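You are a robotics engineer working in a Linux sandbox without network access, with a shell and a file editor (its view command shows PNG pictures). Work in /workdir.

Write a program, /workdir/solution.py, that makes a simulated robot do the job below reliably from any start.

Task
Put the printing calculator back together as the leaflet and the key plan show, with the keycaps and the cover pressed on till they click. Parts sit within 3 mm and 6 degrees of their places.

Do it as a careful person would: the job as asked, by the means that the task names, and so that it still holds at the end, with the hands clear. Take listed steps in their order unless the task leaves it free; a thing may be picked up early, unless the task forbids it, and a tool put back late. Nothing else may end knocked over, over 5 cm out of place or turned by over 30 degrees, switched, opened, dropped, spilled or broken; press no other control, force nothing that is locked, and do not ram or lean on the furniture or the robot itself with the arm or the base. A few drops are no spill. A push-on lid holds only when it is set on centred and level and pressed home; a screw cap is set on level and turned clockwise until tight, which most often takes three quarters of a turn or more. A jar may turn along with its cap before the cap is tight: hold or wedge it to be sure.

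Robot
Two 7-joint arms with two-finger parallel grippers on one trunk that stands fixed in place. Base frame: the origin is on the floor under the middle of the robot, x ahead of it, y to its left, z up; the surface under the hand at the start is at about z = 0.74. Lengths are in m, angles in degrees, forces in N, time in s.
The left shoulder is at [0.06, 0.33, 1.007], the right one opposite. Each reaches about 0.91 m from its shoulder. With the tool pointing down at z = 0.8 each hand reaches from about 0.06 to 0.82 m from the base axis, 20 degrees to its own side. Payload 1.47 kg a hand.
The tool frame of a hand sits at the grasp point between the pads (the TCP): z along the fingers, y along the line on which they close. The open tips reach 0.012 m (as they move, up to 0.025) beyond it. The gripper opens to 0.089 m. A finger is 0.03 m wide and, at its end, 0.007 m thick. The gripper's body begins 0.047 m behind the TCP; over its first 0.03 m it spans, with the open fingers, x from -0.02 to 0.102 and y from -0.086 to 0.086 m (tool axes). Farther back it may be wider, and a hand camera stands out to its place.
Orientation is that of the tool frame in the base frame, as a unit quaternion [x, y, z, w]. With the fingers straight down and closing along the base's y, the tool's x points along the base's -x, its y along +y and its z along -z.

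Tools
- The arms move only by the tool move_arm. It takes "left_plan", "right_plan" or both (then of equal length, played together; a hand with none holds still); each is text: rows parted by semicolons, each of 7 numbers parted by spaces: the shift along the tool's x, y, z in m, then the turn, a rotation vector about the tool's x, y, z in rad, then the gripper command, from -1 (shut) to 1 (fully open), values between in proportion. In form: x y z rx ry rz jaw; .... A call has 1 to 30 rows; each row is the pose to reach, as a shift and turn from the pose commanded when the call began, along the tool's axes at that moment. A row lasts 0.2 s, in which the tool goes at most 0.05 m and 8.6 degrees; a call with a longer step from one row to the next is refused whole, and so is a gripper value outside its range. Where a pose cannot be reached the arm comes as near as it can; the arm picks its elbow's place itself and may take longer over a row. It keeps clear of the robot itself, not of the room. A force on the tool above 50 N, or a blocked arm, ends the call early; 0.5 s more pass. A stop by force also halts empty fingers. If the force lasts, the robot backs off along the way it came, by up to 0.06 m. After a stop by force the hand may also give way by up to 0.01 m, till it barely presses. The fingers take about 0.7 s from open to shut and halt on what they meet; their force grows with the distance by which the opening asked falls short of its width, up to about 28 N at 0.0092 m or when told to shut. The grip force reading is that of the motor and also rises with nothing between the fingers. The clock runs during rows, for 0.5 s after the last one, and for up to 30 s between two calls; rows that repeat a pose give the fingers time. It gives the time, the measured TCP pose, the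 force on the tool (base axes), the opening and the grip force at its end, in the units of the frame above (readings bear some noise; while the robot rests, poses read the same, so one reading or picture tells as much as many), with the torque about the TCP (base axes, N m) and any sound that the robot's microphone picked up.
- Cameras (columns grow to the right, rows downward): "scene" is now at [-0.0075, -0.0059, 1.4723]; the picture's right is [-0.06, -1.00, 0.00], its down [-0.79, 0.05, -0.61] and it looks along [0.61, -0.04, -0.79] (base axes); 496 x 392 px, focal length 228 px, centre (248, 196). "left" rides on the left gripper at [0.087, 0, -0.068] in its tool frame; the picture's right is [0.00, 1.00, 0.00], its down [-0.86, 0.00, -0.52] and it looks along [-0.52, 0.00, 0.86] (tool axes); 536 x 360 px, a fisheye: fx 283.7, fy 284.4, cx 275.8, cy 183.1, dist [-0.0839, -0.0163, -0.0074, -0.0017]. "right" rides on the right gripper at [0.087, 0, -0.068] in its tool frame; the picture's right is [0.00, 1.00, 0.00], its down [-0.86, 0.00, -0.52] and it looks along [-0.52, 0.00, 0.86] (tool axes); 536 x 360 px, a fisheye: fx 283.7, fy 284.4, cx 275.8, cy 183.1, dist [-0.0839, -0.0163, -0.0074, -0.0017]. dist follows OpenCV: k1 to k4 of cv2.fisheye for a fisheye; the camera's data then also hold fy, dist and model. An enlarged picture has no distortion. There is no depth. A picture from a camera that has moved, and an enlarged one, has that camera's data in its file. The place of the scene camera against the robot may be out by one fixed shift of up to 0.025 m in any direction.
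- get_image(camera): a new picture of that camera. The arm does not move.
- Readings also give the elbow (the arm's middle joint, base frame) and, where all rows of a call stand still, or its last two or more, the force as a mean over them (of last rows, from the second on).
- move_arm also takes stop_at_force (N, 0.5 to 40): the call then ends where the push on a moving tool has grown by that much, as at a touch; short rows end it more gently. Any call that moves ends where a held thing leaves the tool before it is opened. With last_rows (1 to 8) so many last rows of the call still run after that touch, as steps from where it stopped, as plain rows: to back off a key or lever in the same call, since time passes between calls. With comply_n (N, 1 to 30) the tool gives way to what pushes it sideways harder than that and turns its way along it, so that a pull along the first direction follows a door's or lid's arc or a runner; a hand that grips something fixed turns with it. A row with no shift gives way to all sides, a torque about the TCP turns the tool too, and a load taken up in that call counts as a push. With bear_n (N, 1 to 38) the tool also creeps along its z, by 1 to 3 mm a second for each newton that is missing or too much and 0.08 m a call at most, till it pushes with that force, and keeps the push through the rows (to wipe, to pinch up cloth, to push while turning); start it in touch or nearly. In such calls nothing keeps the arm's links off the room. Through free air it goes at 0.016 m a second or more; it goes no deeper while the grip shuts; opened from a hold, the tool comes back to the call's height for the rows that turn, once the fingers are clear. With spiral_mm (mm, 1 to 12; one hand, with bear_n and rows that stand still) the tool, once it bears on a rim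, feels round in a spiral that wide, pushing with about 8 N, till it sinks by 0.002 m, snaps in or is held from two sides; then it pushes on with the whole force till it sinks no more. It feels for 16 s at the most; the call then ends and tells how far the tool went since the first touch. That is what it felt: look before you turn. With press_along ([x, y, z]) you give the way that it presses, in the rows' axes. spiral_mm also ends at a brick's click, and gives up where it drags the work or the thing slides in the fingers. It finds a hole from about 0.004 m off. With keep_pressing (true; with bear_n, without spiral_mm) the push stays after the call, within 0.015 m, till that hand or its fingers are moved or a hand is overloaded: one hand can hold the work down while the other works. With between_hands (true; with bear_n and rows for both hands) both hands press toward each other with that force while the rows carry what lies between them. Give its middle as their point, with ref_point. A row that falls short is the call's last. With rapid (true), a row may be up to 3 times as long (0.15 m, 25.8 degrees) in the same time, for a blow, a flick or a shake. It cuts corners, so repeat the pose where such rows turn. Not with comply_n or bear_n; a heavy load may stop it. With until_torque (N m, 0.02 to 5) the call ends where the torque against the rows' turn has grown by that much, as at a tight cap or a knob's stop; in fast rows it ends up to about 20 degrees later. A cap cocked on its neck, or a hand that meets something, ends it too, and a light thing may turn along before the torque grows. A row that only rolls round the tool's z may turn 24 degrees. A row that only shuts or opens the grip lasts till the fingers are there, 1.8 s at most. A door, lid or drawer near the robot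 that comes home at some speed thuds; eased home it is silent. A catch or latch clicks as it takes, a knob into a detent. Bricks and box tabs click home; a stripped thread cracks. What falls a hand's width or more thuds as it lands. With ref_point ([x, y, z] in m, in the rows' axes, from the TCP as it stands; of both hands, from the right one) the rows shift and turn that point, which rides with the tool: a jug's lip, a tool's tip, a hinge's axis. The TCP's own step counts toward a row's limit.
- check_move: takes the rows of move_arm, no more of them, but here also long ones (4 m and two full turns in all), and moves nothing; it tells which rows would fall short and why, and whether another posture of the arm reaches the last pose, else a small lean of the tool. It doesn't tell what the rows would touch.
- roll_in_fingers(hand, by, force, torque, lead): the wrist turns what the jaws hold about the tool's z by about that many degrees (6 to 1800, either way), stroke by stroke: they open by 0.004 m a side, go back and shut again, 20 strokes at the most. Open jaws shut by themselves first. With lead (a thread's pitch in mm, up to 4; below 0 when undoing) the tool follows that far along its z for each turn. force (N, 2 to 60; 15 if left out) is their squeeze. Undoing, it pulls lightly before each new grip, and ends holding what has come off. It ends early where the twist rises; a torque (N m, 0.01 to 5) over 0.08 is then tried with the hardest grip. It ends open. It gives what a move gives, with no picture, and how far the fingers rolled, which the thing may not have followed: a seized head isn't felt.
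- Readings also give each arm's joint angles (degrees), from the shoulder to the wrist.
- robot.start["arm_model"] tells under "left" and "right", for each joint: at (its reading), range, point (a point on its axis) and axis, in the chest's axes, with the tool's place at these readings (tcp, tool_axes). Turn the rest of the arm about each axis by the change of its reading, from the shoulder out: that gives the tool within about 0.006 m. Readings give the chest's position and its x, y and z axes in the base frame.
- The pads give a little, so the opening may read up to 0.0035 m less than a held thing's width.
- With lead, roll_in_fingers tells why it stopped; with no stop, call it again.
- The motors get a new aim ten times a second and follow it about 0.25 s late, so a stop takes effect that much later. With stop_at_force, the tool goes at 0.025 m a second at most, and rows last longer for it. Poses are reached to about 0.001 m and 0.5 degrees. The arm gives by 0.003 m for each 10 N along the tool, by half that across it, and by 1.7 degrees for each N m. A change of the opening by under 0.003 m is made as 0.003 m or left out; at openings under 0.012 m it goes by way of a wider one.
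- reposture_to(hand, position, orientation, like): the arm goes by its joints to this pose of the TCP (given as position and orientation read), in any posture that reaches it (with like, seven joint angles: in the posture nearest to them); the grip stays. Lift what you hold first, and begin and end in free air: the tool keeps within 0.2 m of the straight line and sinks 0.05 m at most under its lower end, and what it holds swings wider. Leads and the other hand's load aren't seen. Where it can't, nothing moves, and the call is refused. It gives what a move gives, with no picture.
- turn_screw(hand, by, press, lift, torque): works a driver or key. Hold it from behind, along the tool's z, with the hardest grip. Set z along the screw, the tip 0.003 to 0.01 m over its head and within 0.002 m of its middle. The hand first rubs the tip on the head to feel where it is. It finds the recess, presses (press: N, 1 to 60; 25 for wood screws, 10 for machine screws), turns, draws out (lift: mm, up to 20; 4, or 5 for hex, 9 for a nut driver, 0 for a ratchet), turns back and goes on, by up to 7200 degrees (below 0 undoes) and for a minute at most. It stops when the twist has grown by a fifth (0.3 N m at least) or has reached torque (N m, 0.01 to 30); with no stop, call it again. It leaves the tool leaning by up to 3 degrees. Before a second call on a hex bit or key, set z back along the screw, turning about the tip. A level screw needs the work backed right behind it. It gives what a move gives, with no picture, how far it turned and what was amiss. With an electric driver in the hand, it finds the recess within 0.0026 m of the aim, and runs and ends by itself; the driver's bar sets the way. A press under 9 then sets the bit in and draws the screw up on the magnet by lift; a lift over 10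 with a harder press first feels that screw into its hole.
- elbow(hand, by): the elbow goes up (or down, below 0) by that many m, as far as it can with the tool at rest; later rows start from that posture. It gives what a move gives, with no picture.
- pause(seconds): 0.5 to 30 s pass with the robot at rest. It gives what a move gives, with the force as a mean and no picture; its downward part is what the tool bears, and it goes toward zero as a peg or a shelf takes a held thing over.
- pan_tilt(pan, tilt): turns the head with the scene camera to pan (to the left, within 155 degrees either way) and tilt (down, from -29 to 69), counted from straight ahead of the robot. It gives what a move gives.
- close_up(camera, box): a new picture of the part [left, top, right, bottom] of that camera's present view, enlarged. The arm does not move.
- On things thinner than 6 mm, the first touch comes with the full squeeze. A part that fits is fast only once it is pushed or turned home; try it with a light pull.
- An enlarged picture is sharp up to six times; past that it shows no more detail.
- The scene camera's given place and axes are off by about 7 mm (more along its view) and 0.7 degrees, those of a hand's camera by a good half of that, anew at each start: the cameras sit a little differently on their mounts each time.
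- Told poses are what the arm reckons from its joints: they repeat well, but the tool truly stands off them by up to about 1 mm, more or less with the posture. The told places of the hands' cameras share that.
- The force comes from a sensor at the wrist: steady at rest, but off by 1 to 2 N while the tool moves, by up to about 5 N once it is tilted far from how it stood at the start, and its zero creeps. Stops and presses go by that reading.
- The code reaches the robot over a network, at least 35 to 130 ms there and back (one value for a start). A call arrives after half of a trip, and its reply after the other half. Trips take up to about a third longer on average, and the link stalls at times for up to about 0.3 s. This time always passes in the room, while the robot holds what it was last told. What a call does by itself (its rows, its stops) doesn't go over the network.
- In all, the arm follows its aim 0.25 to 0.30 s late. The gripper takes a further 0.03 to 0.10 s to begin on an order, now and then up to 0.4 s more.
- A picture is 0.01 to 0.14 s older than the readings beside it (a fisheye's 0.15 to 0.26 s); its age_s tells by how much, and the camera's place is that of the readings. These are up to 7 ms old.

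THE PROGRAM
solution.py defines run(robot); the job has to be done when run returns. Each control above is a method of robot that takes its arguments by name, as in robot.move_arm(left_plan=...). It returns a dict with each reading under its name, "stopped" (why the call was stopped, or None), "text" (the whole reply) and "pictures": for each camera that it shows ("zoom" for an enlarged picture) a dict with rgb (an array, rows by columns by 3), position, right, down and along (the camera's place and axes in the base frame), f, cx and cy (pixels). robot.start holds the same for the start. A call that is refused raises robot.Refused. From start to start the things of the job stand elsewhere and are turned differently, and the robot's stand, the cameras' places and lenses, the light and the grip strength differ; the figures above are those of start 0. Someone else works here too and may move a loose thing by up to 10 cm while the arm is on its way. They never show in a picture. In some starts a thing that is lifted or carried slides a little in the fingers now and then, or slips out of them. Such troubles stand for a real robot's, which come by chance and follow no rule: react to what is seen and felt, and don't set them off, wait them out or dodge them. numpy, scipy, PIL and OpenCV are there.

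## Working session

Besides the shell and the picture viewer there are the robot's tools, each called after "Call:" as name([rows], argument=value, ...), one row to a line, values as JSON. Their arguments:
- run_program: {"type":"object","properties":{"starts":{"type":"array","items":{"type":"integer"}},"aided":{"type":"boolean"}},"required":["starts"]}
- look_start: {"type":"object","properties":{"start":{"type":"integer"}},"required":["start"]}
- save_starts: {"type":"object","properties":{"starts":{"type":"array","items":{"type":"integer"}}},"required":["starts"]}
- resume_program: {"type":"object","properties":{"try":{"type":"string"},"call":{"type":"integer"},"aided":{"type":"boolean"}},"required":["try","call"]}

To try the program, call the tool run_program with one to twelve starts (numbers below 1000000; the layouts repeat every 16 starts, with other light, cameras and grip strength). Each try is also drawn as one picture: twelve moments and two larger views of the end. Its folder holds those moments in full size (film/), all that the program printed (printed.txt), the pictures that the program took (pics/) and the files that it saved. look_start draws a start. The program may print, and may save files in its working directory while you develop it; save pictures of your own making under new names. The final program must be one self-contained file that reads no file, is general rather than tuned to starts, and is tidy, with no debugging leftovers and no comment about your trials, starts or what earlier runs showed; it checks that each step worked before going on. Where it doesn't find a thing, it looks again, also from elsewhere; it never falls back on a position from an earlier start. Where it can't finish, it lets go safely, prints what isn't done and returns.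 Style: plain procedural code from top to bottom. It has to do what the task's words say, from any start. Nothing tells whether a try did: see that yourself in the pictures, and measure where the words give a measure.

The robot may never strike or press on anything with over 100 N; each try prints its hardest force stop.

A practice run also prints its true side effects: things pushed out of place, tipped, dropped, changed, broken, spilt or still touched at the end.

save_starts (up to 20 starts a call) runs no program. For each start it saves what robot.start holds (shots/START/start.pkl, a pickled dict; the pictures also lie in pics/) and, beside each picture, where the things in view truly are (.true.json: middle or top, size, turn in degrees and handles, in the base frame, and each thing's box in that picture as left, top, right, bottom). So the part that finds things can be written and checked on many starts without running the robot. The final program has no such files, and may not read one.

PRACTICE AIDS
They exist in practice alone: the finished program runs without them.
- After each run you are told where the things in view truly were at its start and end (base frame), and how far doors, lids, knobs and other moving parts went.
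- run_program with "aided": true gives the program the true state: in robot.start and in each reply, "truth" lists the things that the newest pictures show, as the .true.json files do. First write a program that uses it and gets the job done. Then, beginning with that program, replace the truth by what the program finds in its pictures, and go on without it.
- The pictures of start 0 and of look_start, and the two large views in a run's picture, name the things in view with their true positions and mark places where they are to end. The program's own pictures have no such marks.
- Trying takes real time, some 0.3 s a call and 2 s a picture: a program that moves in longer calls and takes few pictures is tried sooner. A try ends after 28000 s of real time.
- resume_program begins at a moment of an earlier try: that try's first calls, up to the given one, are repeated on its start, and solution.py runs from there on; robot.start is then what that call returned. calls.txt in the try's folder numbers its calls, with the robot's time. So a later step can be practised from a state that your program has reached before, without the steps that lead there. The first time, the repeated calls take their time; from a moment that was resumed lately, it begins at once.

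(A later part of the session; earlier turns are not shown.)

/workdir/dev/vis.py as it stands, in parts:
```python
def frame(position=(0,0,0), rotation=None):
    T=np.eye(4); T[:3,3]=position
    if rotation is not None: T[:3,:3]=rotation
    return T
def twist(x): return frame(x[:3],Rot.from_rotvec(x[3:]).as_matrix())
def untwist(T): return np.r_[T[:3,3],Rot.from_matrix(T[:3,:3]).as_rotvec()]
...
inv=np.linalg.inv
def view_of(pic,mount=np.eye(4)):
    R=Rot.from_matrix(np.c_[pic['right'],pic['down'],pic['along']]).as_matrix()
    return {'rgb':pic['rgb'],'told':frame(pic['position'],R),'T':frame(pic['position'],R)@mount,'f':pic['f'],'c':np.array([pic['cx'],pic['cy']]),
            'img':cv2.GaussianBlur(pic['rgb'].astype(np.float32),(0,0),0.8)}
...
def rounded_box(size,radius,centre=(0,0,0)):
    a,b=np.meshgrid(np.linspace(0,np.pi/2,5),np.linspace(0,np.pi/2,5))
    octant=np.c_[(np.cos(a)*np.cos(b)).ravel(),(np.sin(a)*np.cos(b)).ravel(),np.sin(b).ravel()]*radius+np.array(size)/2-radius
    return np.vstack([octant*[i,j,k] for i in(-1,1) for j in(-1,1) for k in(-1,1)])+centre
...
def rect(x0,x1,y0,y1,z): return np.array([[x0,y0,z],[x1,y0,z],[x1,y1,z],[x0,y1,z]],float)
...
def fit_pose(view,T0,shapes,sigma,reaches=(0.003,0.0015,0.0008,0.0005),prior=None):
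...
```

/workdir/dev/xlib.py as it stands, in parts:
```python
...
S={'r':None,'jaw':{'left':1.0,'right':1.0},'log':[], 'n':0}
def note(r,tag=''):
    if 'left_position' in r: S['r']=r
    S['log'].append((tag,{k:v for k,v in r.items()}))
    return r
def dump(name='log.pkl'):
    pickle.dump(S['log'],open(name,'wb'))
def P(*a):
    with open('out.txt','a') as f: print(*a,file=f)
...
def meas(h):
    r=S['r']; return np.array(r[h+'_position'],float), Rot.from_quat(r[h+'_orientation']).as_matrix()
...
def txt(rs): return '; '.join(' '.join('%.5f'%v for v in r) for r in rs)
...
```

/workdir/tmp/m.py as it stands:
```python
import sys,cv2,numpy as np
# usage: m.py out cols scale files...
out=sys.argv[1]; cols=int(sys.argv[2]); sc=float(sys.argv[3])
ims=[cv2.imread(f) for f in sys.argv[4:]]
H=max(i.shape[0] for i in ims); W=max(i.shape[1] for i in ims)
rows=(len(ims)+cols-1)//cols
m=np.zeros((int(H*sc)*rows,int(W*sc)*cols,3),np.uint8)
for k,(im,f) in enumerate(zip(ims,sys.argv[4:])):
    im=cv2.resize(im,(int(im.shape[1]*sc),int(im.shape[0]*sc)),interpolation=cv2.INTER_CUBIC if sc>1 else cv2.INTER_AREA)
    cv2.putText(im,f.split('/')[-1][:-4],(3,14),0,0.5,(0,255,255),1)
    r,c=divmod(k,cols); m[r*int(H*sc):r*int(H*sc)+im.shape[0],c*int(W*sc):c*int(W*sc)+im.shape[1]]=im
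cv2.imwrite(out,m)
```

```bash
cd /workdir; cat > dev/models.py <<'E'
MM=1e-3
Rz=lambda a:Rot.from_euler('z',a,degrees=True).as_matrix()
mount7=twist(np.r_[np.array([3.53,1.72,-2.72])*MM,np.radians([0.08,-0.2,0.09])])
CALC7=frame([0.51487,-0.05833,0.7406],Rz(-94))
BR=(1,1,1);DK=(-1,-1,-1)
STEMS=[(x,y) for y in(-22.4,-49.4,-76.4,-103.4) for x in(-58,-31,-4)]
def chamfer_box(x,y):
    return np.array([[x+i*a,y+j*b,z] for a,b,z in((2,2,43),(3,2,42),(2,3,42),(3,2,34),(2,3,34),(2,2,33)) for i in(-1,1) for j in(-1,1)])*MM
CALC=[(rect(-75.05,76.08,-117.3,-8.16,30.2)*MM,DK,1),(rect(-69.1,69.1,6.07,53.92,30.3)*MM,DK,1),(rect(29.3,36.1,-48,-44.8,46.1)*MM,BR,1)]+[(chamfer_box(x,y),BR,0.5) for x,y in STEMS]
CAP=[(np.vstack([rounded_box((18,18,15),2.1,(0,0,7.5)),rect(-7.2,7.2,-7.2,7.2,15.2)])*MM,None,1),(rect(-4.03,4.03,-5.78,-4.58,15.2)*MM,(0,-1,-1),1)]
def show(T): x=untwist(T); return np.round(np.r_[x[:3]*1000,np.degrees(x[3:])],2)
def tool(h): return frame(*meas(h))
def rel(robot,h,D,n=1,hold=1,jaw=None,**kw):
    if jaw is not None: S['jaw'][h]=jaw
    x=untwist(D); rs=[np.r_[x*min(k,n)/n,S['jaw'][h]] for k in range(1,n+hold+1)]
    return note(robot.move_arm(**{h+'_plan':txt(rs)},**kw))
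def jaw_of(g): return float(np.clip(g/0.089*2-1,-1,1))
def tz(d): return frame([0,0,d])
E
cat > dev/e4.py <<'E'
def run(robot):
    h='right'; S['jaw'][h]=-1
    note(robot.pause(seconds=0.5))
    C=CALC7; K=None
    def see():
        nonlocal C,K
        v=view_of(note(robot.close_up(camera=h,box=[118,45,418,345]),'w')['pictures']['zoom'],mount7)
        C,q,_=fit_pose(v,C,CALC,[0.003]*3+[0.01]*3,reaches=(0.004,0.003,0.0015,0.0008,0.0005),prior=CALC7)
        v=view_of(note(robot.close_up(camera=h,box=[225,187,315,277]),'n')['pictures']['zoom'],mount7)
        K0=tool(h)@frame([0,0,0.0323],np.diag([-1,1,-1])@Rz(90))
        K,q2,_=fit_pose(v,K0,CAP,[0.001,0.003,0.002,0.05,0.005,0.01])
        P('calc',show(inv(CALC7)@C),round(q),'cap',show(inv(K0)@K),round(q2),'rel',show(inv(C@frame([-0.031,-0.0494,0.043],Rz(180)))@K))
    see()
    for z in (0.051,0.051,0.046,0.046):
        goal=C@frame([-0.031,-0.0494,z],Rz(180))@inv(K)@tool(h)
        for it in range(3):
            rel(robot,h,inv(tool(h))@goal); P('  err',show(inv(goal)@tool(h)))
        see()
    z0=tool(h)[2,3]-0.003
    for i in range(22):
        r=rel(robot,h,tz(0.0007),hold=2)
        P(round((tool(h)[2,3]-z0)*1000+43,1),r['right_contact_force'],r['stopped'],[l for l in r['text'].split('\n') if 'sound' in l or 'click' in l or 'heard' in l], show(inv(goal)@tool(h))[:2])
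        if abs(r['right_contact_force'][2])>25: break
    see(); P(r['text'])
    dump()
E
cat dev/xlib.py dev/vis.py dev/models.py dev/e4.py > solution.py
```

```text
(no output)
```

Call:
resume_program(try="runs/007_start7", call=34, aided=true)

```text
start 7: the program ran to its end; ended at 99 s after 47 calls; force stops 0; side effects: calc key five is still touched; picture: runs/008_start7/film.png
truly, at the start (base frame, m): printing calculator middle [0.515, -0.059, 0.765], turned -94.0 degrees; platen roller middle [0.696, -0.147, 0.748], turned -122.0 degrees; ink cartridge middle [0.592, -0.205, 0.751], turned 81.0 degrees; tally roll middle [0.712, -0.306, 0.764], turned 167.0 degrees; number keycap middle [0.463, 0.064, 0.747], turned 62.0 degrees; number keycap middle [0.507, 0.066, 0.747], turned -137.0 degrees; number keycap middle [0.625, 0.212, 0.747], turned 132.0 degrees; number keycap middle [0.566, 0.234, 0.747], turned -42.0 degrees; number keycap middle [0.705, -0.024, 0.747], turned -104.0 degrees; number keycap middle [0.529, 0.183, 0.747], turned 172.0 degrees; number keycap middle [0.575, 0.179, 0.747], turned 155.0 degrees; number keycap middle [0.557, 0.071, 0.747], turned 71.0 degrees; number keycap middle [0.356, -0.064, 0.747], turned 130.0 degrees; number keycap middle [0.458, 0.287, 0.747], turned -84.0 degrees; number keycap middle [0.619, 0.321, 0.747], turned -28.0 degrees; number keycap middle [0.419, 0.113, 0.747], turned -147.0 degrees
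truly, at the end (base frame, m): printing calculator middle [0.515, -0.059, 0.765], turned -94.0 degrees; platen roller middle [0.696, -0.147, 0.748], turned -122.0 degrees; ink cartridge middle [0.592, -0.205, 0.751], turned 81.0 degrees; tally roll middle [0.712, -0.306, 0.764], turned 167.0 degrees; number keycap middle [0.469, -0.025, 0.782], turned 86.0 degrees; number keycap middle [0.507, 0.066, 0.747], turned -137.0 degrees; number keycap middle [0.625, 0.212, 0.747], turned 132.0 degrees; number keycap middle [0.566, 0.234, 0.747], turned -42.0 degrees; number keycap middle [0.705, -0.024, 0.747], turned -104.0 degrees; number keycap middle [0.529, 0.183, 0.747], turned 172.0 degrees; number keycap middle [0.575, 0.179, 0.747], turned 155.0 degrees; number keycap middle [0.557, 0.071, 0.747], turned 71.0 degrees; number keycap middle [0.356, -0.064, 0.747], turned 130.0 degrees; number keycap middle [0.458, 0.287, 0.747], turned -84.0 degrees; number keycap middle [0.619, 0.321, 0.747], turned -28.0 degrees; number keycap middle [0.419, 0.113, 0.747], turned -147.0 degrees
```

```bash
cd /workdir; d=$(ls -d runs/* | tail -1); grep -v '^left_\|^right_\|^chest' $d/out.txt | cut -c1-260; tail -2 $d/calls.txt
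```

```text
calc [ 2.   -0.03 -1.31 -0.21 -0.12 -0.34] 292 cap [1.13 2.36 1.37 1.36 0.11 0.15] 218 rel [2.84 2.58 9.66 1.15 0.11 0.13]
  err [-0.77  0.3  -0.51  0.18  0.11 -0.13]
  err [ 0.28 -0.68  0.57 -0.27  0.13  0.44]
  err [ 0.23  0.22 -0.43 -0.29 -0.33 -0.13]
calc [ 1.9   0.01 -1.46 -0.22 -0.11 -0.34] 305 cap [1.19 2.4  1.12 1.47 0.1  0.1 ] 211 rel [ 0.34  0.15  8.31 -0.23 -0.3   0.09]
  err [-0.22  0.42 -0.11  0.17  0.21 -0.09]
  err [ 0.11 -0.71  0.69  0.15 -0.25 -0.09]
  err [-0.23  0.32 -0.21  0.17  0.21 -0.09]
calc [ 2.05  0.04 -1.04 -0.21 -0.13 -0.33] 307 cap [1.11 2.39 1.55 1.44 0.1  0.12] 219 rel [ 0.28 -0.08  8.24  0.19  0.16  0.09]
  err [ 0.19  0.15  0.26 -0.31 -0.37  0.48]
  err [-0.16 -0.12 -0.93  0.05  0.19 -0.09]
  err [-0.15 -0.22 -0.03  0.05  0.19 -0.09]
calc [ 2.   -0.03 -1.12 -0.23 -0.16 -0.32] 310 cap [ 0.77  0.69 -0.38  1.12  0.07  0.2 ] 195 rel [-0.65 -1.85  1.23 -0.14 -0.02  0.17]
  err [ 0.23  0.29  0.97 -0.02 -0.14 -0.17]
  err [ 0.14  0.59 -0.23 -0.02 -0.14 -0.17]
  err [ 0.06 -0.4  -0.13  0.01  0.43  0.41]
calc [ 2.07  0.01 -1.42 -0.22 -0.11 -0.33] 300 cap [0.8  1.49 0.27 0.87 0.04 0.12] 231 rel [-0.26  1.15  4.05  0.19  0.02 -0.48]
46.1 [0.3, 0.0, 0.2] None [] [ 0.05 -0.5 ]
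45.1 [0.3, 0.0, 0.2] None [] [ 0.06 -0.6 ]
43.8 [0.1, -0.1, 0.2] None [] [ 0.19 -0.51]
43.8 [0.1, 0.0, 0.2] None [] [ 0.2  -0.41]
42.8 [0.0, 0.0, 0.3] None [] [ 0.11 -0.4 ]
41.8 [-0.1, 0.0, 0.2] None [] [ 0.21 -0.61]
41.8 [0.2, 0.1, 0.2] None [] [ 0.21 -0.61]
40.8 [0.7, -0.5, 1.7] None [] [-0.32  0.14]
40.8 [2.6, -0.2, 2.5] None [] [-0.21  0.23]
40.6 [2.9, -0.1, 3.5] None [] [-0.3   0.34]
40.4 [2.8, -0.2, 3.6] None [] [-0.49  0.36]
40.0 [2.6, -0.6, 4.9] None [] [-0.88  0.49]
37.5 [3.6, -0.3, 1.0] None [] [-1.16  0.22]
37.0 [5.3, -0.2, 0.9] None [] [-1.06  0.11]
36.1 [5.2, -0.3, 1.1] None [] [-1.05  0.11]
35.2 [3.1, -0.3, 0.7] None [] [-1.04  0.01]
34.7 [5.2, -0.3, 0.8] None [] [-0.94 -0.09]
33.8 [3.3, -0.3, 0.8] None [] [-1.33 -0.06]
33.4 [5.4, -0.3, 1.0] None [] [-1.23 -0.17]
33.0 [5.5, -0.1, 0.8] None [] [-0.94 -0.39]
32.5 [2.7, -0.4, 3.3] None [] [-1.03 -0.38]
32.5 [4.8, -0.4, 3.5] None [] [-0.93 -0.39]
calc [ 2.09 -0.01 -1.25 -0.21 -0.15 -0.36] 302 cap [1.17 2.36 1.59 0.26 0.09 0.17] 219 rel [ 0.11  0.53 -8.3  -0.88  0.02 -0.41]
time: 98.8
right joints allow a turn about the tool's z of: [0.0, -350.0]
head pan, tilt: [-7.0, 45.7]
80 98.9 s close_up
81 99.0 s close_up
```

Call:
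resume_program(try="runs/008_start7", call=71, aided=true)

```text
start 7: the program ran to its end; ended at 111 s after 20 calls; force stops 0; side effects: none; picture: runs/009_start7/film.png
truly, at the start (base frame, m): printing calculator middle [0.515, -0.059, 0.765], turned -94.0 degrees; platen roller middle [0.696, -0.147, 0.748], turned -122.0 degrees; ink cartridge middle [0.592, -0.205, 0.751], turned 81.0 degrees; tally roll middle [0.712, -0.306, 0.764], turned 167.0 degrees; number keycap middle [0.463, 0.064, 0.747], turned 62.0 degrees; number keycap middle [0.507, 0.066, 0.747], turned -137.0 degrees; number keycap middle [0.625, 0.212, 0.747], turned 132.0 degrees; number keycap middle [0.566, 0.234, 0.747], turned -42.0 degrees; number keycap middle [0.705, -0.024, 0.747], turned -104.0 degrees; number keycap middle [0.529, 0.183, 0.747], turned 172.0 degrees; number keycap middle [0.575, 0.179, 0.747], turned 155.0 degrees; number keycap middle [0.557, 0.071, 0.747], turned 71.0 degrees; number keycap middle [0.356, -0.064, 0.747], turned 130.0 degrees; number keycap middle [0.458, 0.287, 0.747], turned -84.0 degrees; number keycap middle [0.619, 0.321, 0.747], turned -28.0 degrees; number keycap middle [0.419, 0.113, 0.747], turned -147.0 degrees
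truly, at the end (base frame, m): printing calculator middle [0.515, -0.059, 0.765], turned -94.0 degrees; platen roller middle [0.696, -0.147, 0.748], turned -122.0 degrees; ink cartridge middle [0.592, -0.205, 0.751], turned 81.0 degrees; tally roll middle [0.712, -0.306, 0.764], turned 167.0 degrees; number keycap middle [0.47, -0.025, 0.78], turned 86.0 degrees; number keycap middle [0.507, 0.066, 0.747], turned -137.0 degrees; number keycap middle [0.625, 0.212, 0.747], turned 132.0 degrees; number keycap middle [0.566, 0.234, 0.747], turned -42.0 degrees; number keycap middle [0.705, -0.024, 0.747], turned -104.0 degrees; number keycap middle [0.529, 0.183, 0.747], turned 172.0 degrees; number keycap middle [0.575, 0.179, 0.747], turned 155.0 degrees; number keycap middle [0.557, 0.071, 0.747], turned 71.0 degrees; number keycap middle [0.356, -0.064, 0.747], turned 130.0 degrees; number keycap middle [0.458, 0.287, 0.747], turned -84.0 degrees; number keycap middle [0.619, 0.321, 0.747], turned -28.0 degrees; number keycap middle [0.419, 0.113, 0.747], turned -147.0 degrees
```

```bash
cd /workdir; d=$(ls -d runs/* | tail -1); cut -c1-330 $d/out.txt ; python3 tmp/m.py tmp/a.png 4 0.7 $(ls $d/pics/*zoom.png | tail -4)
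```

```text
begin 809.2 [5.5, -0.3, 0.6] 0.0181 None [] ['stopped', 'text', 'truth', 'pictures']
open 808.9 [0.2, 0.0, 0.3] 0.0264 None [] ['stopped', 'text', 'truth', 'pictures']
up 824.2 [0.1, 0.2, 0.3] 0.0264 None [] ['stopped', 'text', 'truth', 'pictures']
shut 824.2 [0.1, 0.0, 0.5] 0.0 None [] ['stopped', 'text', 'truth', 'pictures']
touch 812.2 [0.4, 0.0, 1.0] 0.0 stopped in row 8 (right hand): the force on the tool changed by as much as was asked; the commanded pose now lies on the row's line, as far along as the tool got ["stopped in row 8 (right hand): the force on the tool changed by as much as was asked; the commanded pose now lies on the row's line, a
 812.0 [0.0, 0.1, 2.8] 0.0 None [] ['stopped', 'text', 'truth', 'pictures']
 812.1 [-2.3, -0.2, 5.2] 0.0 None [] ['stopped', 'text', 'truth', 'pictures']
 811.9 [-1.5, -0.3, 6.3] 0.0 None [] ['stopped', 'text', 'truth', 'pictures']
 811.8 [-2.8, -1.2, 9.8] 0.0 None [] ['stopped', 'text', 'truth', 'pictures']
 811.8 [-5.2, -1.4, 12.1] 0.0 None [] ['stopped', 'text', 'truth', 'pictures']
 811.7 [-3.6, -0.2, 12.7] 0.0 None [] ['stopped', 'text', 'truth', 'pictures']
 811.7 [-6.4, -1.7, 15.1] 0.0 None [] ['stopped', 'text', 'truth', 'pictures']
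 811.6 [-4.8, -0.8, 16.2] 0.0 None [] ['stopped', 'text', 'truth', 'pictures']
 810.7 [-8.1, -2.4, 18.7] 0.0 None ['heard: snap'] ['stopped', 'text', 'heard', 'truth', 'pictures']
 810.7 [-8.5, -2.7, 20.4] 0.0 None [] ['stopped', 'text', 'truth', 'pictures']
up 829.9 [0.2, -0.1, 0.3] 0.0 None [] ['stopped', 'text', 'truth', 'pictures']
```

View /workdir/tmp/a.png

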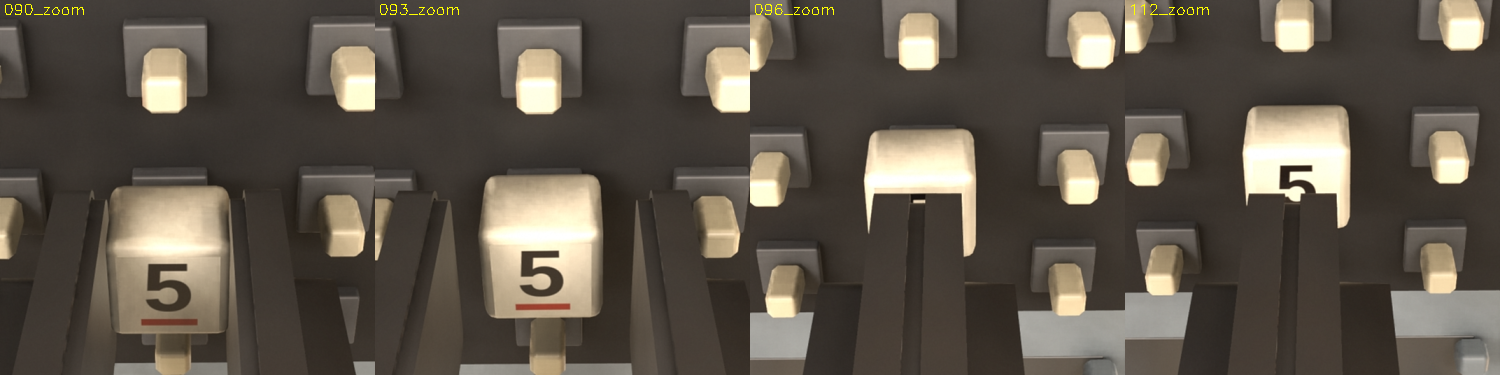

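```bash
cd /workdir && ls -la . dev tmp runs shots | head -120
```

```text
.:
total 48
drwxr-xr-x  8 agent agent  4096 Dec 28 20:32 .
drwxr-xr-x 22 root  root   4096 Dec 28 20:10 ..
drwxr-xr-x  2 agent agent  4096 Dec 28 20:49 dev
drwxr-xr-x  2 agent agent  4096 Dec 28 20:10 pics
drwxr-xr-x 10 agent agent  4096 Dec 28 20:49 runs
drwxr-xr-x 18 agent agent  4096 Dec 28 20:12 shots
-rw-r--r--  1 agent agent 11877 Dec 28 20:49 solution.py
drwxr-xr-x  3 agent agent  4096 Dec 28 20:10 start0
drwxr-xr-x  2 agent agent  4096 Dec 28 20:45 tmp

dev:
total 48
drwxr-xr-x 2 agent agent 4096 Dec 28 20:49 .
drwxr-xr-x 8 agent agent 4096 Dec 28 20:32 ..
-rw-r--r-- 1 agent agent  671 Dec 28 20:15 e1.py
-rw-r--r-- 1 agent agent 1126 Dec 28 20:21 e2.py
-rw-r--r-- 1 agent agent 2104 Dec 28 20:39 e3.py
-rw-r--r-- 1 agent agent 1332 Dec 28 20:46 e4.py
-rw-r--r-- 1 agent agent  925 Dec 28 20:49 e5.py
-rw-r--r-- 1 agent agent 1217 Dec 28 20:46 models.py
-rw-r--r-- 1 agent agent 4193 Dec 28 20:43 vis.py
-rw-r--r-- 1 agent agent 5542 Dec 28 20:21 xlib.py

runs:
total 40
drwxr-xr-x 10 agent agent 4096 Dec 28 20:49 .
drwxr-xr-x  8 agent agent 4096 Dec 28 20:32 ..
drwxr-xr-x  3 agent agent 4096 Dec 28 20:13 002_start7
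drwxr-xr-x  4 agent agent 4096 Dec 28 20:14 003_start7
drwxr-xr-x  4 agent agent 4096 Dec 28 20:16 004_start7
drwxr-xr-x  4 agent agent 4096 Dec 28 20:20 005_start7
drwxr-xr-x  4 agent agent 4096 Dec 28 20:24 006_start7
drwxr-xr-x  4 agent agent 4096 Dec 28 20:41 007_start7
drwxr-xr-x  4 agent agent 4096 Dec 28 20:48 008_start7
drwxr-xr-x  4 agent agent 4096 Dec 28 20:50 009_start7

shots:
total 72
drwxr-xr-x 18 agent agent 4096 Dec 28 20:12 .
drwxr-xr-x  8 agent agent 4096 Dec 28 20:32 ..
drwxr-xr-x  3 agent agent 4096 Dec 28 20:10 0
drwxr-xr-x  3 agent agent 4096 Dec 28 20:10 1
drwxr-xr-x  3 agent agent 4096 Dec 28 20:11 10
drwxr-xr-x  3 agent agent 4096 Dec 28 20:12 11
drwxr-xr-x  3 agent agent 4096 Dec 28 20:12 12
drwxr-xr-x  3 agent agent 4096 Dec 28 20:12 13
drwxr-xr-x  3 agent agent 4096 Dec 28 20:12 14
drwxr-xr-x  3 agent agent 4096 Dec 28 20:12 15
drwxr-xr-x  3 agent agent 4096 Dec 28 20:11 2
drwxr-xr-x  3 agent agent 4096 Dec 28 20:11 3
drwxr-xr-x  3 agent agent 4096 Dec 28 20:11 4
drwxr-xr-x  3 agent agent 4096 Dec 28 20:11 5
drwxr-xr-x  3 agent agent 4096 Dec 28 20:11 6
drwxr-xr-x  3 agent agent 4096 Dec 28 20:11 7
drwxr-xr-x  3 agent agent 4096 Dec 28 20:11 8
drwxr-xr-x  3 agent agent 4096 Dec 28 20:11 9

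tmp:
total 107540
drwxr-xr-x 2 agent agent     4096 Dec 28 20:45 .
drwxr-xr-x 8 agent agent     4096 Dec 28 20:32 ..
-rw-r--r-- 1 agent agent   630213 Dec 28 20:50 a.png
-rw-r--r-- 1 agent agent     2844 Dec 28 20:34 ba.py
-rw-r--r-- 1 agent agent     3776 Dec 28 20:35 ba2.py
-rw-r--r-- 1 agent agent 51735599 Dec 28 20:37 calviews.pkl
-rw-r--r-- 1 agent agent 51735599 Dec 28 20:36 calviews2.pkl
-rw-r--r-- 1 agent agent      997 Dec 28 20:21 k1.py
-rw-r--r-- 1 agent agent      678 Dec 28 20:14 m.py
-rw-r--r-- 1 agent agent      446 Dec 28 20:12 mont.py
-rw-r--r-- 1 agent agent      530 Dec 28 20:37 o2.py
-rw-r--r-- 1 agent agent     1562 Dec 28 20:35 ortho.py
-rw-r--r-- 1 agent agent  2907336 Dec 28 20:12 scenes0.png
-rw-r--r-- 1 agent agent  3031860 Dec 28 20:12 scenes1.png
-rw-r--r-- 1 agent agent      306 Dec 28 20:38 t2.py
-rw-r--r-- 1 agent agent      824 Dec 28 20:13 tr.py
-rw-r--r-- 1 agent agent     2568 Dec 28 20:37 tri.py
-rw-r--r-- 1 agent agent     2114 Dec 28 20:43 v1.py
-rw-r--r-- 1 agent agent     1169 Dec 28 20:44 v2.py
-rw-r--r-- 1 agent agent     4335 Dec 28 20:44 v3.py
-rw-r--r-- 1 agent agent     1205 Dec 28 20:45 v4.py
```

```bash
cd /workdir && cat dev/xlib.py dev/vis.py dev/models.py
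```

```text
import numpy as np, pickle, cv2, time, os
from scipy.spatial.transform import Rotation as Rot
S={'r':None,'jaw':{'left':1.0,'right':1.0},'log':[], 'n':0}
def note(r,tag=''):
    if 'left_position' in r: S['r']=r
    S['log'].append((tag,{k:v for k,v in r.items()}))
    return r
def dump(name='log.pkl'):
    pickle.dump(S['log'],open(name,'wb'))
def P(*a):
    with open('out.txt','a') as f: print(*a,file=f)
CMD={}
def meas(h):
    r=S['r']; return np.array(r[h+'_position'],float), Rot.from_quat(r[h+'_orientation']).as_matrix()
def pose(h):
    if h not in CMD: CMD[h]=meas(h)
    return CMD[h]
def oldpose(h):
    r=S['r']; return np.array(r[h+'_position'],float), Rot.from_quat(r[h+'_orientation']).as_matrix()
def down(yaw=0,tilt=0,roll=0):
    return Rot.from_euler('z',yaw,degrees=True).as_matrix()@Rot.from_euler('y',-tilt,degrees=True).as_matrix()@Rot.from_euler('x',roll,degrees=True).as_matrix()@np.diag([-1.,1,-1])
def rows(h,p,R,jaw,step=0.04,ang=8,hold=0):
    p0,R0=pose(h); d=R0.T@(np.array(p)-p0); w=Rot.from_matrix(R0.T@R).as_rotvec()
    n=int(max(1,np.ceil(np.linalg.norm(d)/step),np.ceil(np.degrees(np.linalg.norm(w))/ang)))
    return [np.r_[d*k/n,w*k/n,jaw] for k in list(range(1,n+1))+[n]*hold]
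def txt(rs): return '; '.join(' '.join('%.5f'%v for v in r) for r in rs)
def go(robot,h,p,R,jaw=None,tag='',step=0.04,hold=0,**kw):
    if jaw is not None: S['jaw'][h]=jaw
    while True:
        rs=rows(h,p,R,S['jaw'][h],step=step,hold=hold)
        r=note(robot.move_arm(**{h+'_plan':txt(rs[:30])},**kw),tag)
        p0,R0=pose(h); l=rs[:30][-1]
        CMD[h]=meas(h) if r['stopped'] else (p0+R0@l[:3],R0@Rot.from_rotvec(l[3:6]).as_matrix())
        if len(rs)<=30 or r['stopped']: break
    p1,R1=meas(h)
    P(tag,h,'err mm',np.round((p1-p)*1000,1),'deg',np.round(np.degrees(Rot.from_matrix(R1@R.T).as_rotvec()),2),r['stopped'],'F',r[h+'_contact_force'],'gap',r[h+'_finger_gap'],r[h+'_grasp_force'],'t',r['time'])
    return r
def project(pic,P):
    P=np.atleast_2d(P)-pic['position']; x=P@pic['right']; y=P@pic['down']; z=P@pic['along']
    if pic.get('model')=='fisheye':
        r=np.hypot(x,y)+1e-12; t=np.arctan2(r,z); k=pic['dist']; td=t*(1+k[0]*t**2+k[1]*t**4+k[2]*t**6+k[3]*t**8)
        return np.c_[pic['cx']+pic['f']*td*x/r,pic['cy']+pic['fy']*td*y/r]
    return np.c_[pic['cx']+pic['f']*x/z,pic['cy']+pic['f']*y/z]
def zoom_at(robot,h,pic,P,half,tag=''):
    u,v=project(pic,P)[0]
    H,W=pic['rgb'].shape[:2]
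    u=np.clip(u,half,W-half); v=np.clip(v,half,H-half)
    return note(robot.close_up(camera=h,box=[int(u-half),int(v-half),int(u+half),int(v+half)]),tag)

CAMP=np.array([0.087,0,-0.068])
def look_pose(target,dist,az,el):
    R=down(az,58.8-el); a=R@np.array([-0.518,0,0.855])
    return np.array(target)-a*dist-R@CAMP,R
def look(robot,h,target,dist,az,el,halves=(60,),tag='',pts=None):
    p,R=look_pose(target,dist,az,el)
    r=go(robot,h,p,R,tag=tag,hold=2)
    pic=note(robot.get_image(camera=h),tag+'_full')['pictures'][h]
    for hf in halves:
        for q in (pts or [target]): zoom_at(robot,h,pic,np.array(q),hf,tag)

def axis_rot(a,t):
    K=np.array([[0,-a[2],a[1]],[a[2],0,-a[0]],[-a[1],a[0],0]])
    return np.eye(3)+np.sin(t)*K+(1-np.cos(t))*K@K
def fk(h,q):
    m=S['am'][h]; R=np.eye(3); t=S['chest'].copy(); A=[];O=[]
    for a,p,d in zip(m['axis'],m['point'],q-np.radians(m['at'])):
        a=np.array(a)/np.linalg.norm(a); Rj=axis_rot(a,d); A.append(R@a); O.append(R@p+t)
        t=t+R@(p-Rj@p); R=R@Rj
    p=R@m['tcp']+t; A=np.array(A)
    return p,R@np.array(m['tool_axes']).T,np.vstack([np.cross(A,p-np.array(O)).T,A.T])
def ik(h,p,R):
    m=S['am'][h]; lim=np.radians(m['range']); lo=lim[:,0]+0.12; hi=lim[:,1]-0.12
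    sh=np.array(m['point'][0])+S['chest']; w=p-0.247*R[:,2]-sh; az=np.arctan2(w[1],w[0])*m['axis'][0][2]
    best=None
    for q7 in (-2.0,0,2.0):
        q0=np.array([az,0.2,0,1.5,0,1.3,q7]); q=q0.copy()
        for it in range(60):
            pp,RR,J=fk(h,q); e=np.r_[p-pp,0.25*Rot.from_matrix(R@RR.T).as_rotvec()]; J[3:]*=0.25
            Jp=J.T@np.linalg.inv(J@J.T+1e-4*np.eye(6))
            g=np.array([az-q[0],0,-q[2],0,-0.3*q[4],0,-4*np.sign(q[6])*max(0,abs(q[6])-2.6)])*(0.3 if it<45 else 0)
            dq=Jp@e+g-Jp@(J@g); dq*=min(1,0.4/(np.abs(dq).max()+1e-9)); q=np.clip(q+dq,lo,hi)
        err=np.linalg.norm(e)
        c=err*1000+abs(q[2])+0.3*abs(q[4])
        if best is None or c<best[0]: best=(c,err,q)
    return best[2] if best[1]<3e-4 else None
def init(robot):
    note(robot.start,'start'); S['am']=robot.start['arm_model']; S['chest']=np.array(robot.start['chest position'])
def jump(robot,h,p,R,tag=''):
    p=np.array(p,float); q=ik(h,p,R)
    if q is None: P(tag,'no ik'); return None
    try: r=note(robot.reposture_to(hand=h,position=[float(v) for v in p],orientation=[float(v) for v in Rot.from_matrix(R).as_quat()],like=[float(v) for v in np.degrees(q)]),tag)
    except robot.Refused as e:
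        P(tag,'refused',e); return None
    CMD[h]=(p,R); p1,R1=meas(h)
    P(tag,h,'jump err',np.round((p1-p)*1000,1),np.round(np.degrees(Rot.from_matrix(R1@R.T).as_rotvec()),2),r['stopped'],np.degrees(q).round(),r[h+'_joint angles'],'t',r['time'])
    return r
def look(robot,h,target,dist,az,el,halves=(60,),tag='',pts=None):
    p,R=look_pose(target,dist,az,el)
    if not jump(robot,h,p,R,tag=tag): return None
    note(robot.pause(seconds=0.5))
    pic=note(robot.get_image(camera=h),tag+'_full')['pictures'][h]
    for hf in halves:
        for q in (pts or [target]): zoom_at(robot,h,pic,np.array(q),hf,tag)
    return pic
def frame(position=(0,0,0), rotation=None):
    T=np.eye(4); T[:3,3]=position
    if rotation is not None: T[:3,:3]=rotation
    return T
def twist(x): return frame(x[:3],Rot.from_rotvec(x[3:]).as_matrix())
def untwist(T): return np.r_[T[:3,3],Rot.from_matrix(T[:3,:3]).as_rotvec()]
def apply(T,P): return np.asarray(P,float)@T[:3,:3].T+T[:3,3]
inv=np.linalg.inv
def view_of(pic,mount=np.eye(4)):
    R=Rot.from_matrix(np.c_[pic['right'],pic['down'],pic['along']]).as_matrix()
    return {'rgb':pic['rgb'],'told':frame(pic['position'],R),'T':frame(pic['position'],R)@mount,'f':pic['f'],'c':np.array([pic['cx'],pic['cy']]),
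            'img':cv2.GaussianBlur(pic['rgb'].astype(np.float32),(0,0),0.8)}
def pixels(view,P,T=None):
    Q=apply(inv(view['T']) if T is None else inv(view['T'])@T,P)
    return Q[...,:2]/np.maximum(Q[...,2:],1e-3)*view['f']+view['c']
def sample(img,uv):
    uv=(uv-0.5).astype(np.float32)
    return cv2.remap(img,uv[...,0],uv[...,1],cv2.INTER_LINEAR,borderMode=cv2.BORDER_REPLICATE)
def rounded_box(size,radius,centre=(0,0,0)):
    a,b=np.meshgrid(np.linspace(0,np.pi/2,5),np.linspace(0,np.pi/2,5))
    octant=np.c_[(np.cos(a)*np.cos(b)).ravel(),(np.sin(a)*np.cos(b)).ravel(),np.sin(b).ravel()]*radius+np.array(size)/2-radius
    return np.vstack([octant*[i,j,k] for i in(-1,1) for j in(-1,1) for k in(-1,1)])+centre
def cylinder(x0,x1,radius):
    a=np.linspace(0,2*np.pi,48,endpoint=False)
    return np.vstack([np.c_[np.full(48,x),radius*np.cos(a),radius*np.sin(a)] for x in(x0,x1)])
def rect(x0,x1,y0,y1,z): return np.array([[x0,y0,z],[x1,y0,z],[x1,y1,z],[x0,y1,z]],float)
def outline(view,T,cloud,spacing=5):
    uv=pixels(view,cloud,T); order=cv2.convexHull(uv.astype(np.float32),returnPoints=False).ravel()
    order=np.r_[order,order[0]]; d=np.diff(uv[order],axis=0); length=np.linalg.norm(d,axis=1)+1e-9; run=np.r_[0,np.cumsum(length)]
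    at=np.arange(spacing/2,run[-1],max(spacing,run[-1]/400)); k=np.searchsorted(run,at)-1; t=((at-run[k])/length[k])[:,None]
    P=cloud[order[k]]*(1-t)+cloud[order[k+1]]*t
    n=np.c_[d[k,1],-d[k,0]]/length[k,None]
    n*=np.sign(((pixels(view,P,T)-uv.mean(0))*n).sum(1))[:,None]
    return P,n
def find_edges(view,T,shapes,reach):
    out=[]
    for cloud,step,weight in shapes:
        P,n=outline(view,T,cloud); uv=pixels(view,P,T)
        if len(P)==0: continue
        scale=view['f']/np.maximum(apply(inv(view['T'])@T,P)[:,2],0.01)
        span=np.maximum(reach*scale,2.5)
        keep=(uv>span[:,None]).all(1)&(uv<np.array(view['rgb'].shape[1::-1])-span[:,None]).all(1)
        if not keep.any(): continue
        P,n,uv,span,scale=P[keep],n[keep],uv[keep],span[keep],scale[keep]
        u=np.linspace(-1,1,int(np.clip(4*span.max(),11,161))|1); off=span[:,None]*u
        prof=sample(view['img'],uv[:,None]+off[...,None]*n[:,None]); g=np.gradient(prof,axis=1)/(span[:,None,None]*(u[1]-u[0]))
        s=np.linalg.norm(g,axis=2) if step is None else -g@(np.array(step)/np.linalg.norm(step))
        j=(s*(1-0.4*u**2)).argmax(1); i=np.arange(len(j)); top=s[i,j]
        w=np.clip(s-0.6*top[:,None],0,None)*(np.abs(off-off[i,j,None])<2.0)+1e-9
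        at=(w*off).sum(1)/w.sum(1); good=(top>2.5)&(j>0)&(j<len(u)-1)
        out.append((P[good],(uv+at[:,None]*n)[good],n[good],(weight*np.clip(top/12,0.2,1))[good],scale[good]))
    return [np.concatenate(c) for c in zip(*out)] if out else None
def fit_pose(view,T0,shapes,sigma,reaches=(0.003,0.0015,0.0008,0.0005),prior=None):
    T=T0.copy(); prior=T0 if prior is None else prior; sigma=np.asarray(sigma,float)
    for reach in reaches:
        found=find_edges(view,T,shapes,reach)
        if found is None or len(found[0])<8: return T0,0,None
        P,uv,n,w,scale=found
        for it in range(6):
            r=((pixels(view,P,T)-uv)*n).sum(1)
            J=np.stack([(((pixels(view,P,T@twist(np.eye(6)[k]*1e-5))-uv)*n).sum(1)-r)/1e-5 for k in range(6)],1)
            c=np.maximum(reach*scale*(0.5 if it<2 else 0.2),0.7); W=w/(1+(r/c)**2)**2/c**2/8
            H=J.T@(W[:,None]*J)+np.diag(sigma**-2.0)
            T=T@twist(-np.linalg.solve(H,J.T@(W*r)+untwist(inv(prior)@T)/sigma**2))
    return T,(w*(np.abs(r)<np.maximum(1.2,0.0003*scale))).sum(),(P,uv,r,H)
MM=1e-3
Rz=lambda a:Rot.from_euler('z',a,degrees=True).as_matrix()
mount7=twist(np.r_[np.array([3.53,1.72,-2.72])*MM,np.radians([0.08,-0.2,0.09])])
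CALC7=frame([0.51487,-0.05833,0.7406],Rz(-94))
BR=(1,1,1);DK=(-1,-1,-1)
STEMS=[(x,y) for y in(-22.4,-49.4,-76.4,-103.4) for x in(-58,-31,-4)]
def chamfer_box(x,y):
    return np.array([[x+i*a,y+j*b,z] for a,b,z in((2,2,43),(3,2,42),(2,3,42),(3,2,34),(2,3,34),(2,2,33)) for i in(-1,1) for j in(-1,1)])*MM
CALC=[(rect(-75.05,76.08,-117.3,-8.16,30.2)*MM,DK,1),(rect(-69.1,69.1,6.07,53.92,30.3)*MM,DK,1),(rect(29.3,36.1,-48,-44.8,46.1)*MM,BR,1)]+[(chamfer_box(x,y),BR,0.5) for x,y in STEMS]
CAP=[(np.vstack([rounded_box((18,18,15),2.1,(0,0,7.5)),rect(-7.2,7.2,-7.2,7.2,15.2)])*MM,None,1),(rect(-4.03,4.03,-5.78,-4.58,15.2)*MM,(0,-1,-1),1)]
def show(T): x=untwist(T); return np.round(np.r_[x[:3]*1000,np.degrees(x[3:])],2)
def tool(h): return frame(*meas(h))
def rel(robot,h,D,n=1,hold=1,jaw=None,**kw):
    if jaw is not None: S['jaw'][h]=jaw
    x=untwist(D); rs=[np.r_[x*min(k,n)/n,S['jaw'][h]] for k in range(1,n+hold+1)]
    return note(robot.move_arm(**{h+'_plan':txt(rs)},**kw))
def jaw_of(g): return float(np.clip(g/0.089*2-1,-1,1))
def tz(d): return frame([0,0,d])
```

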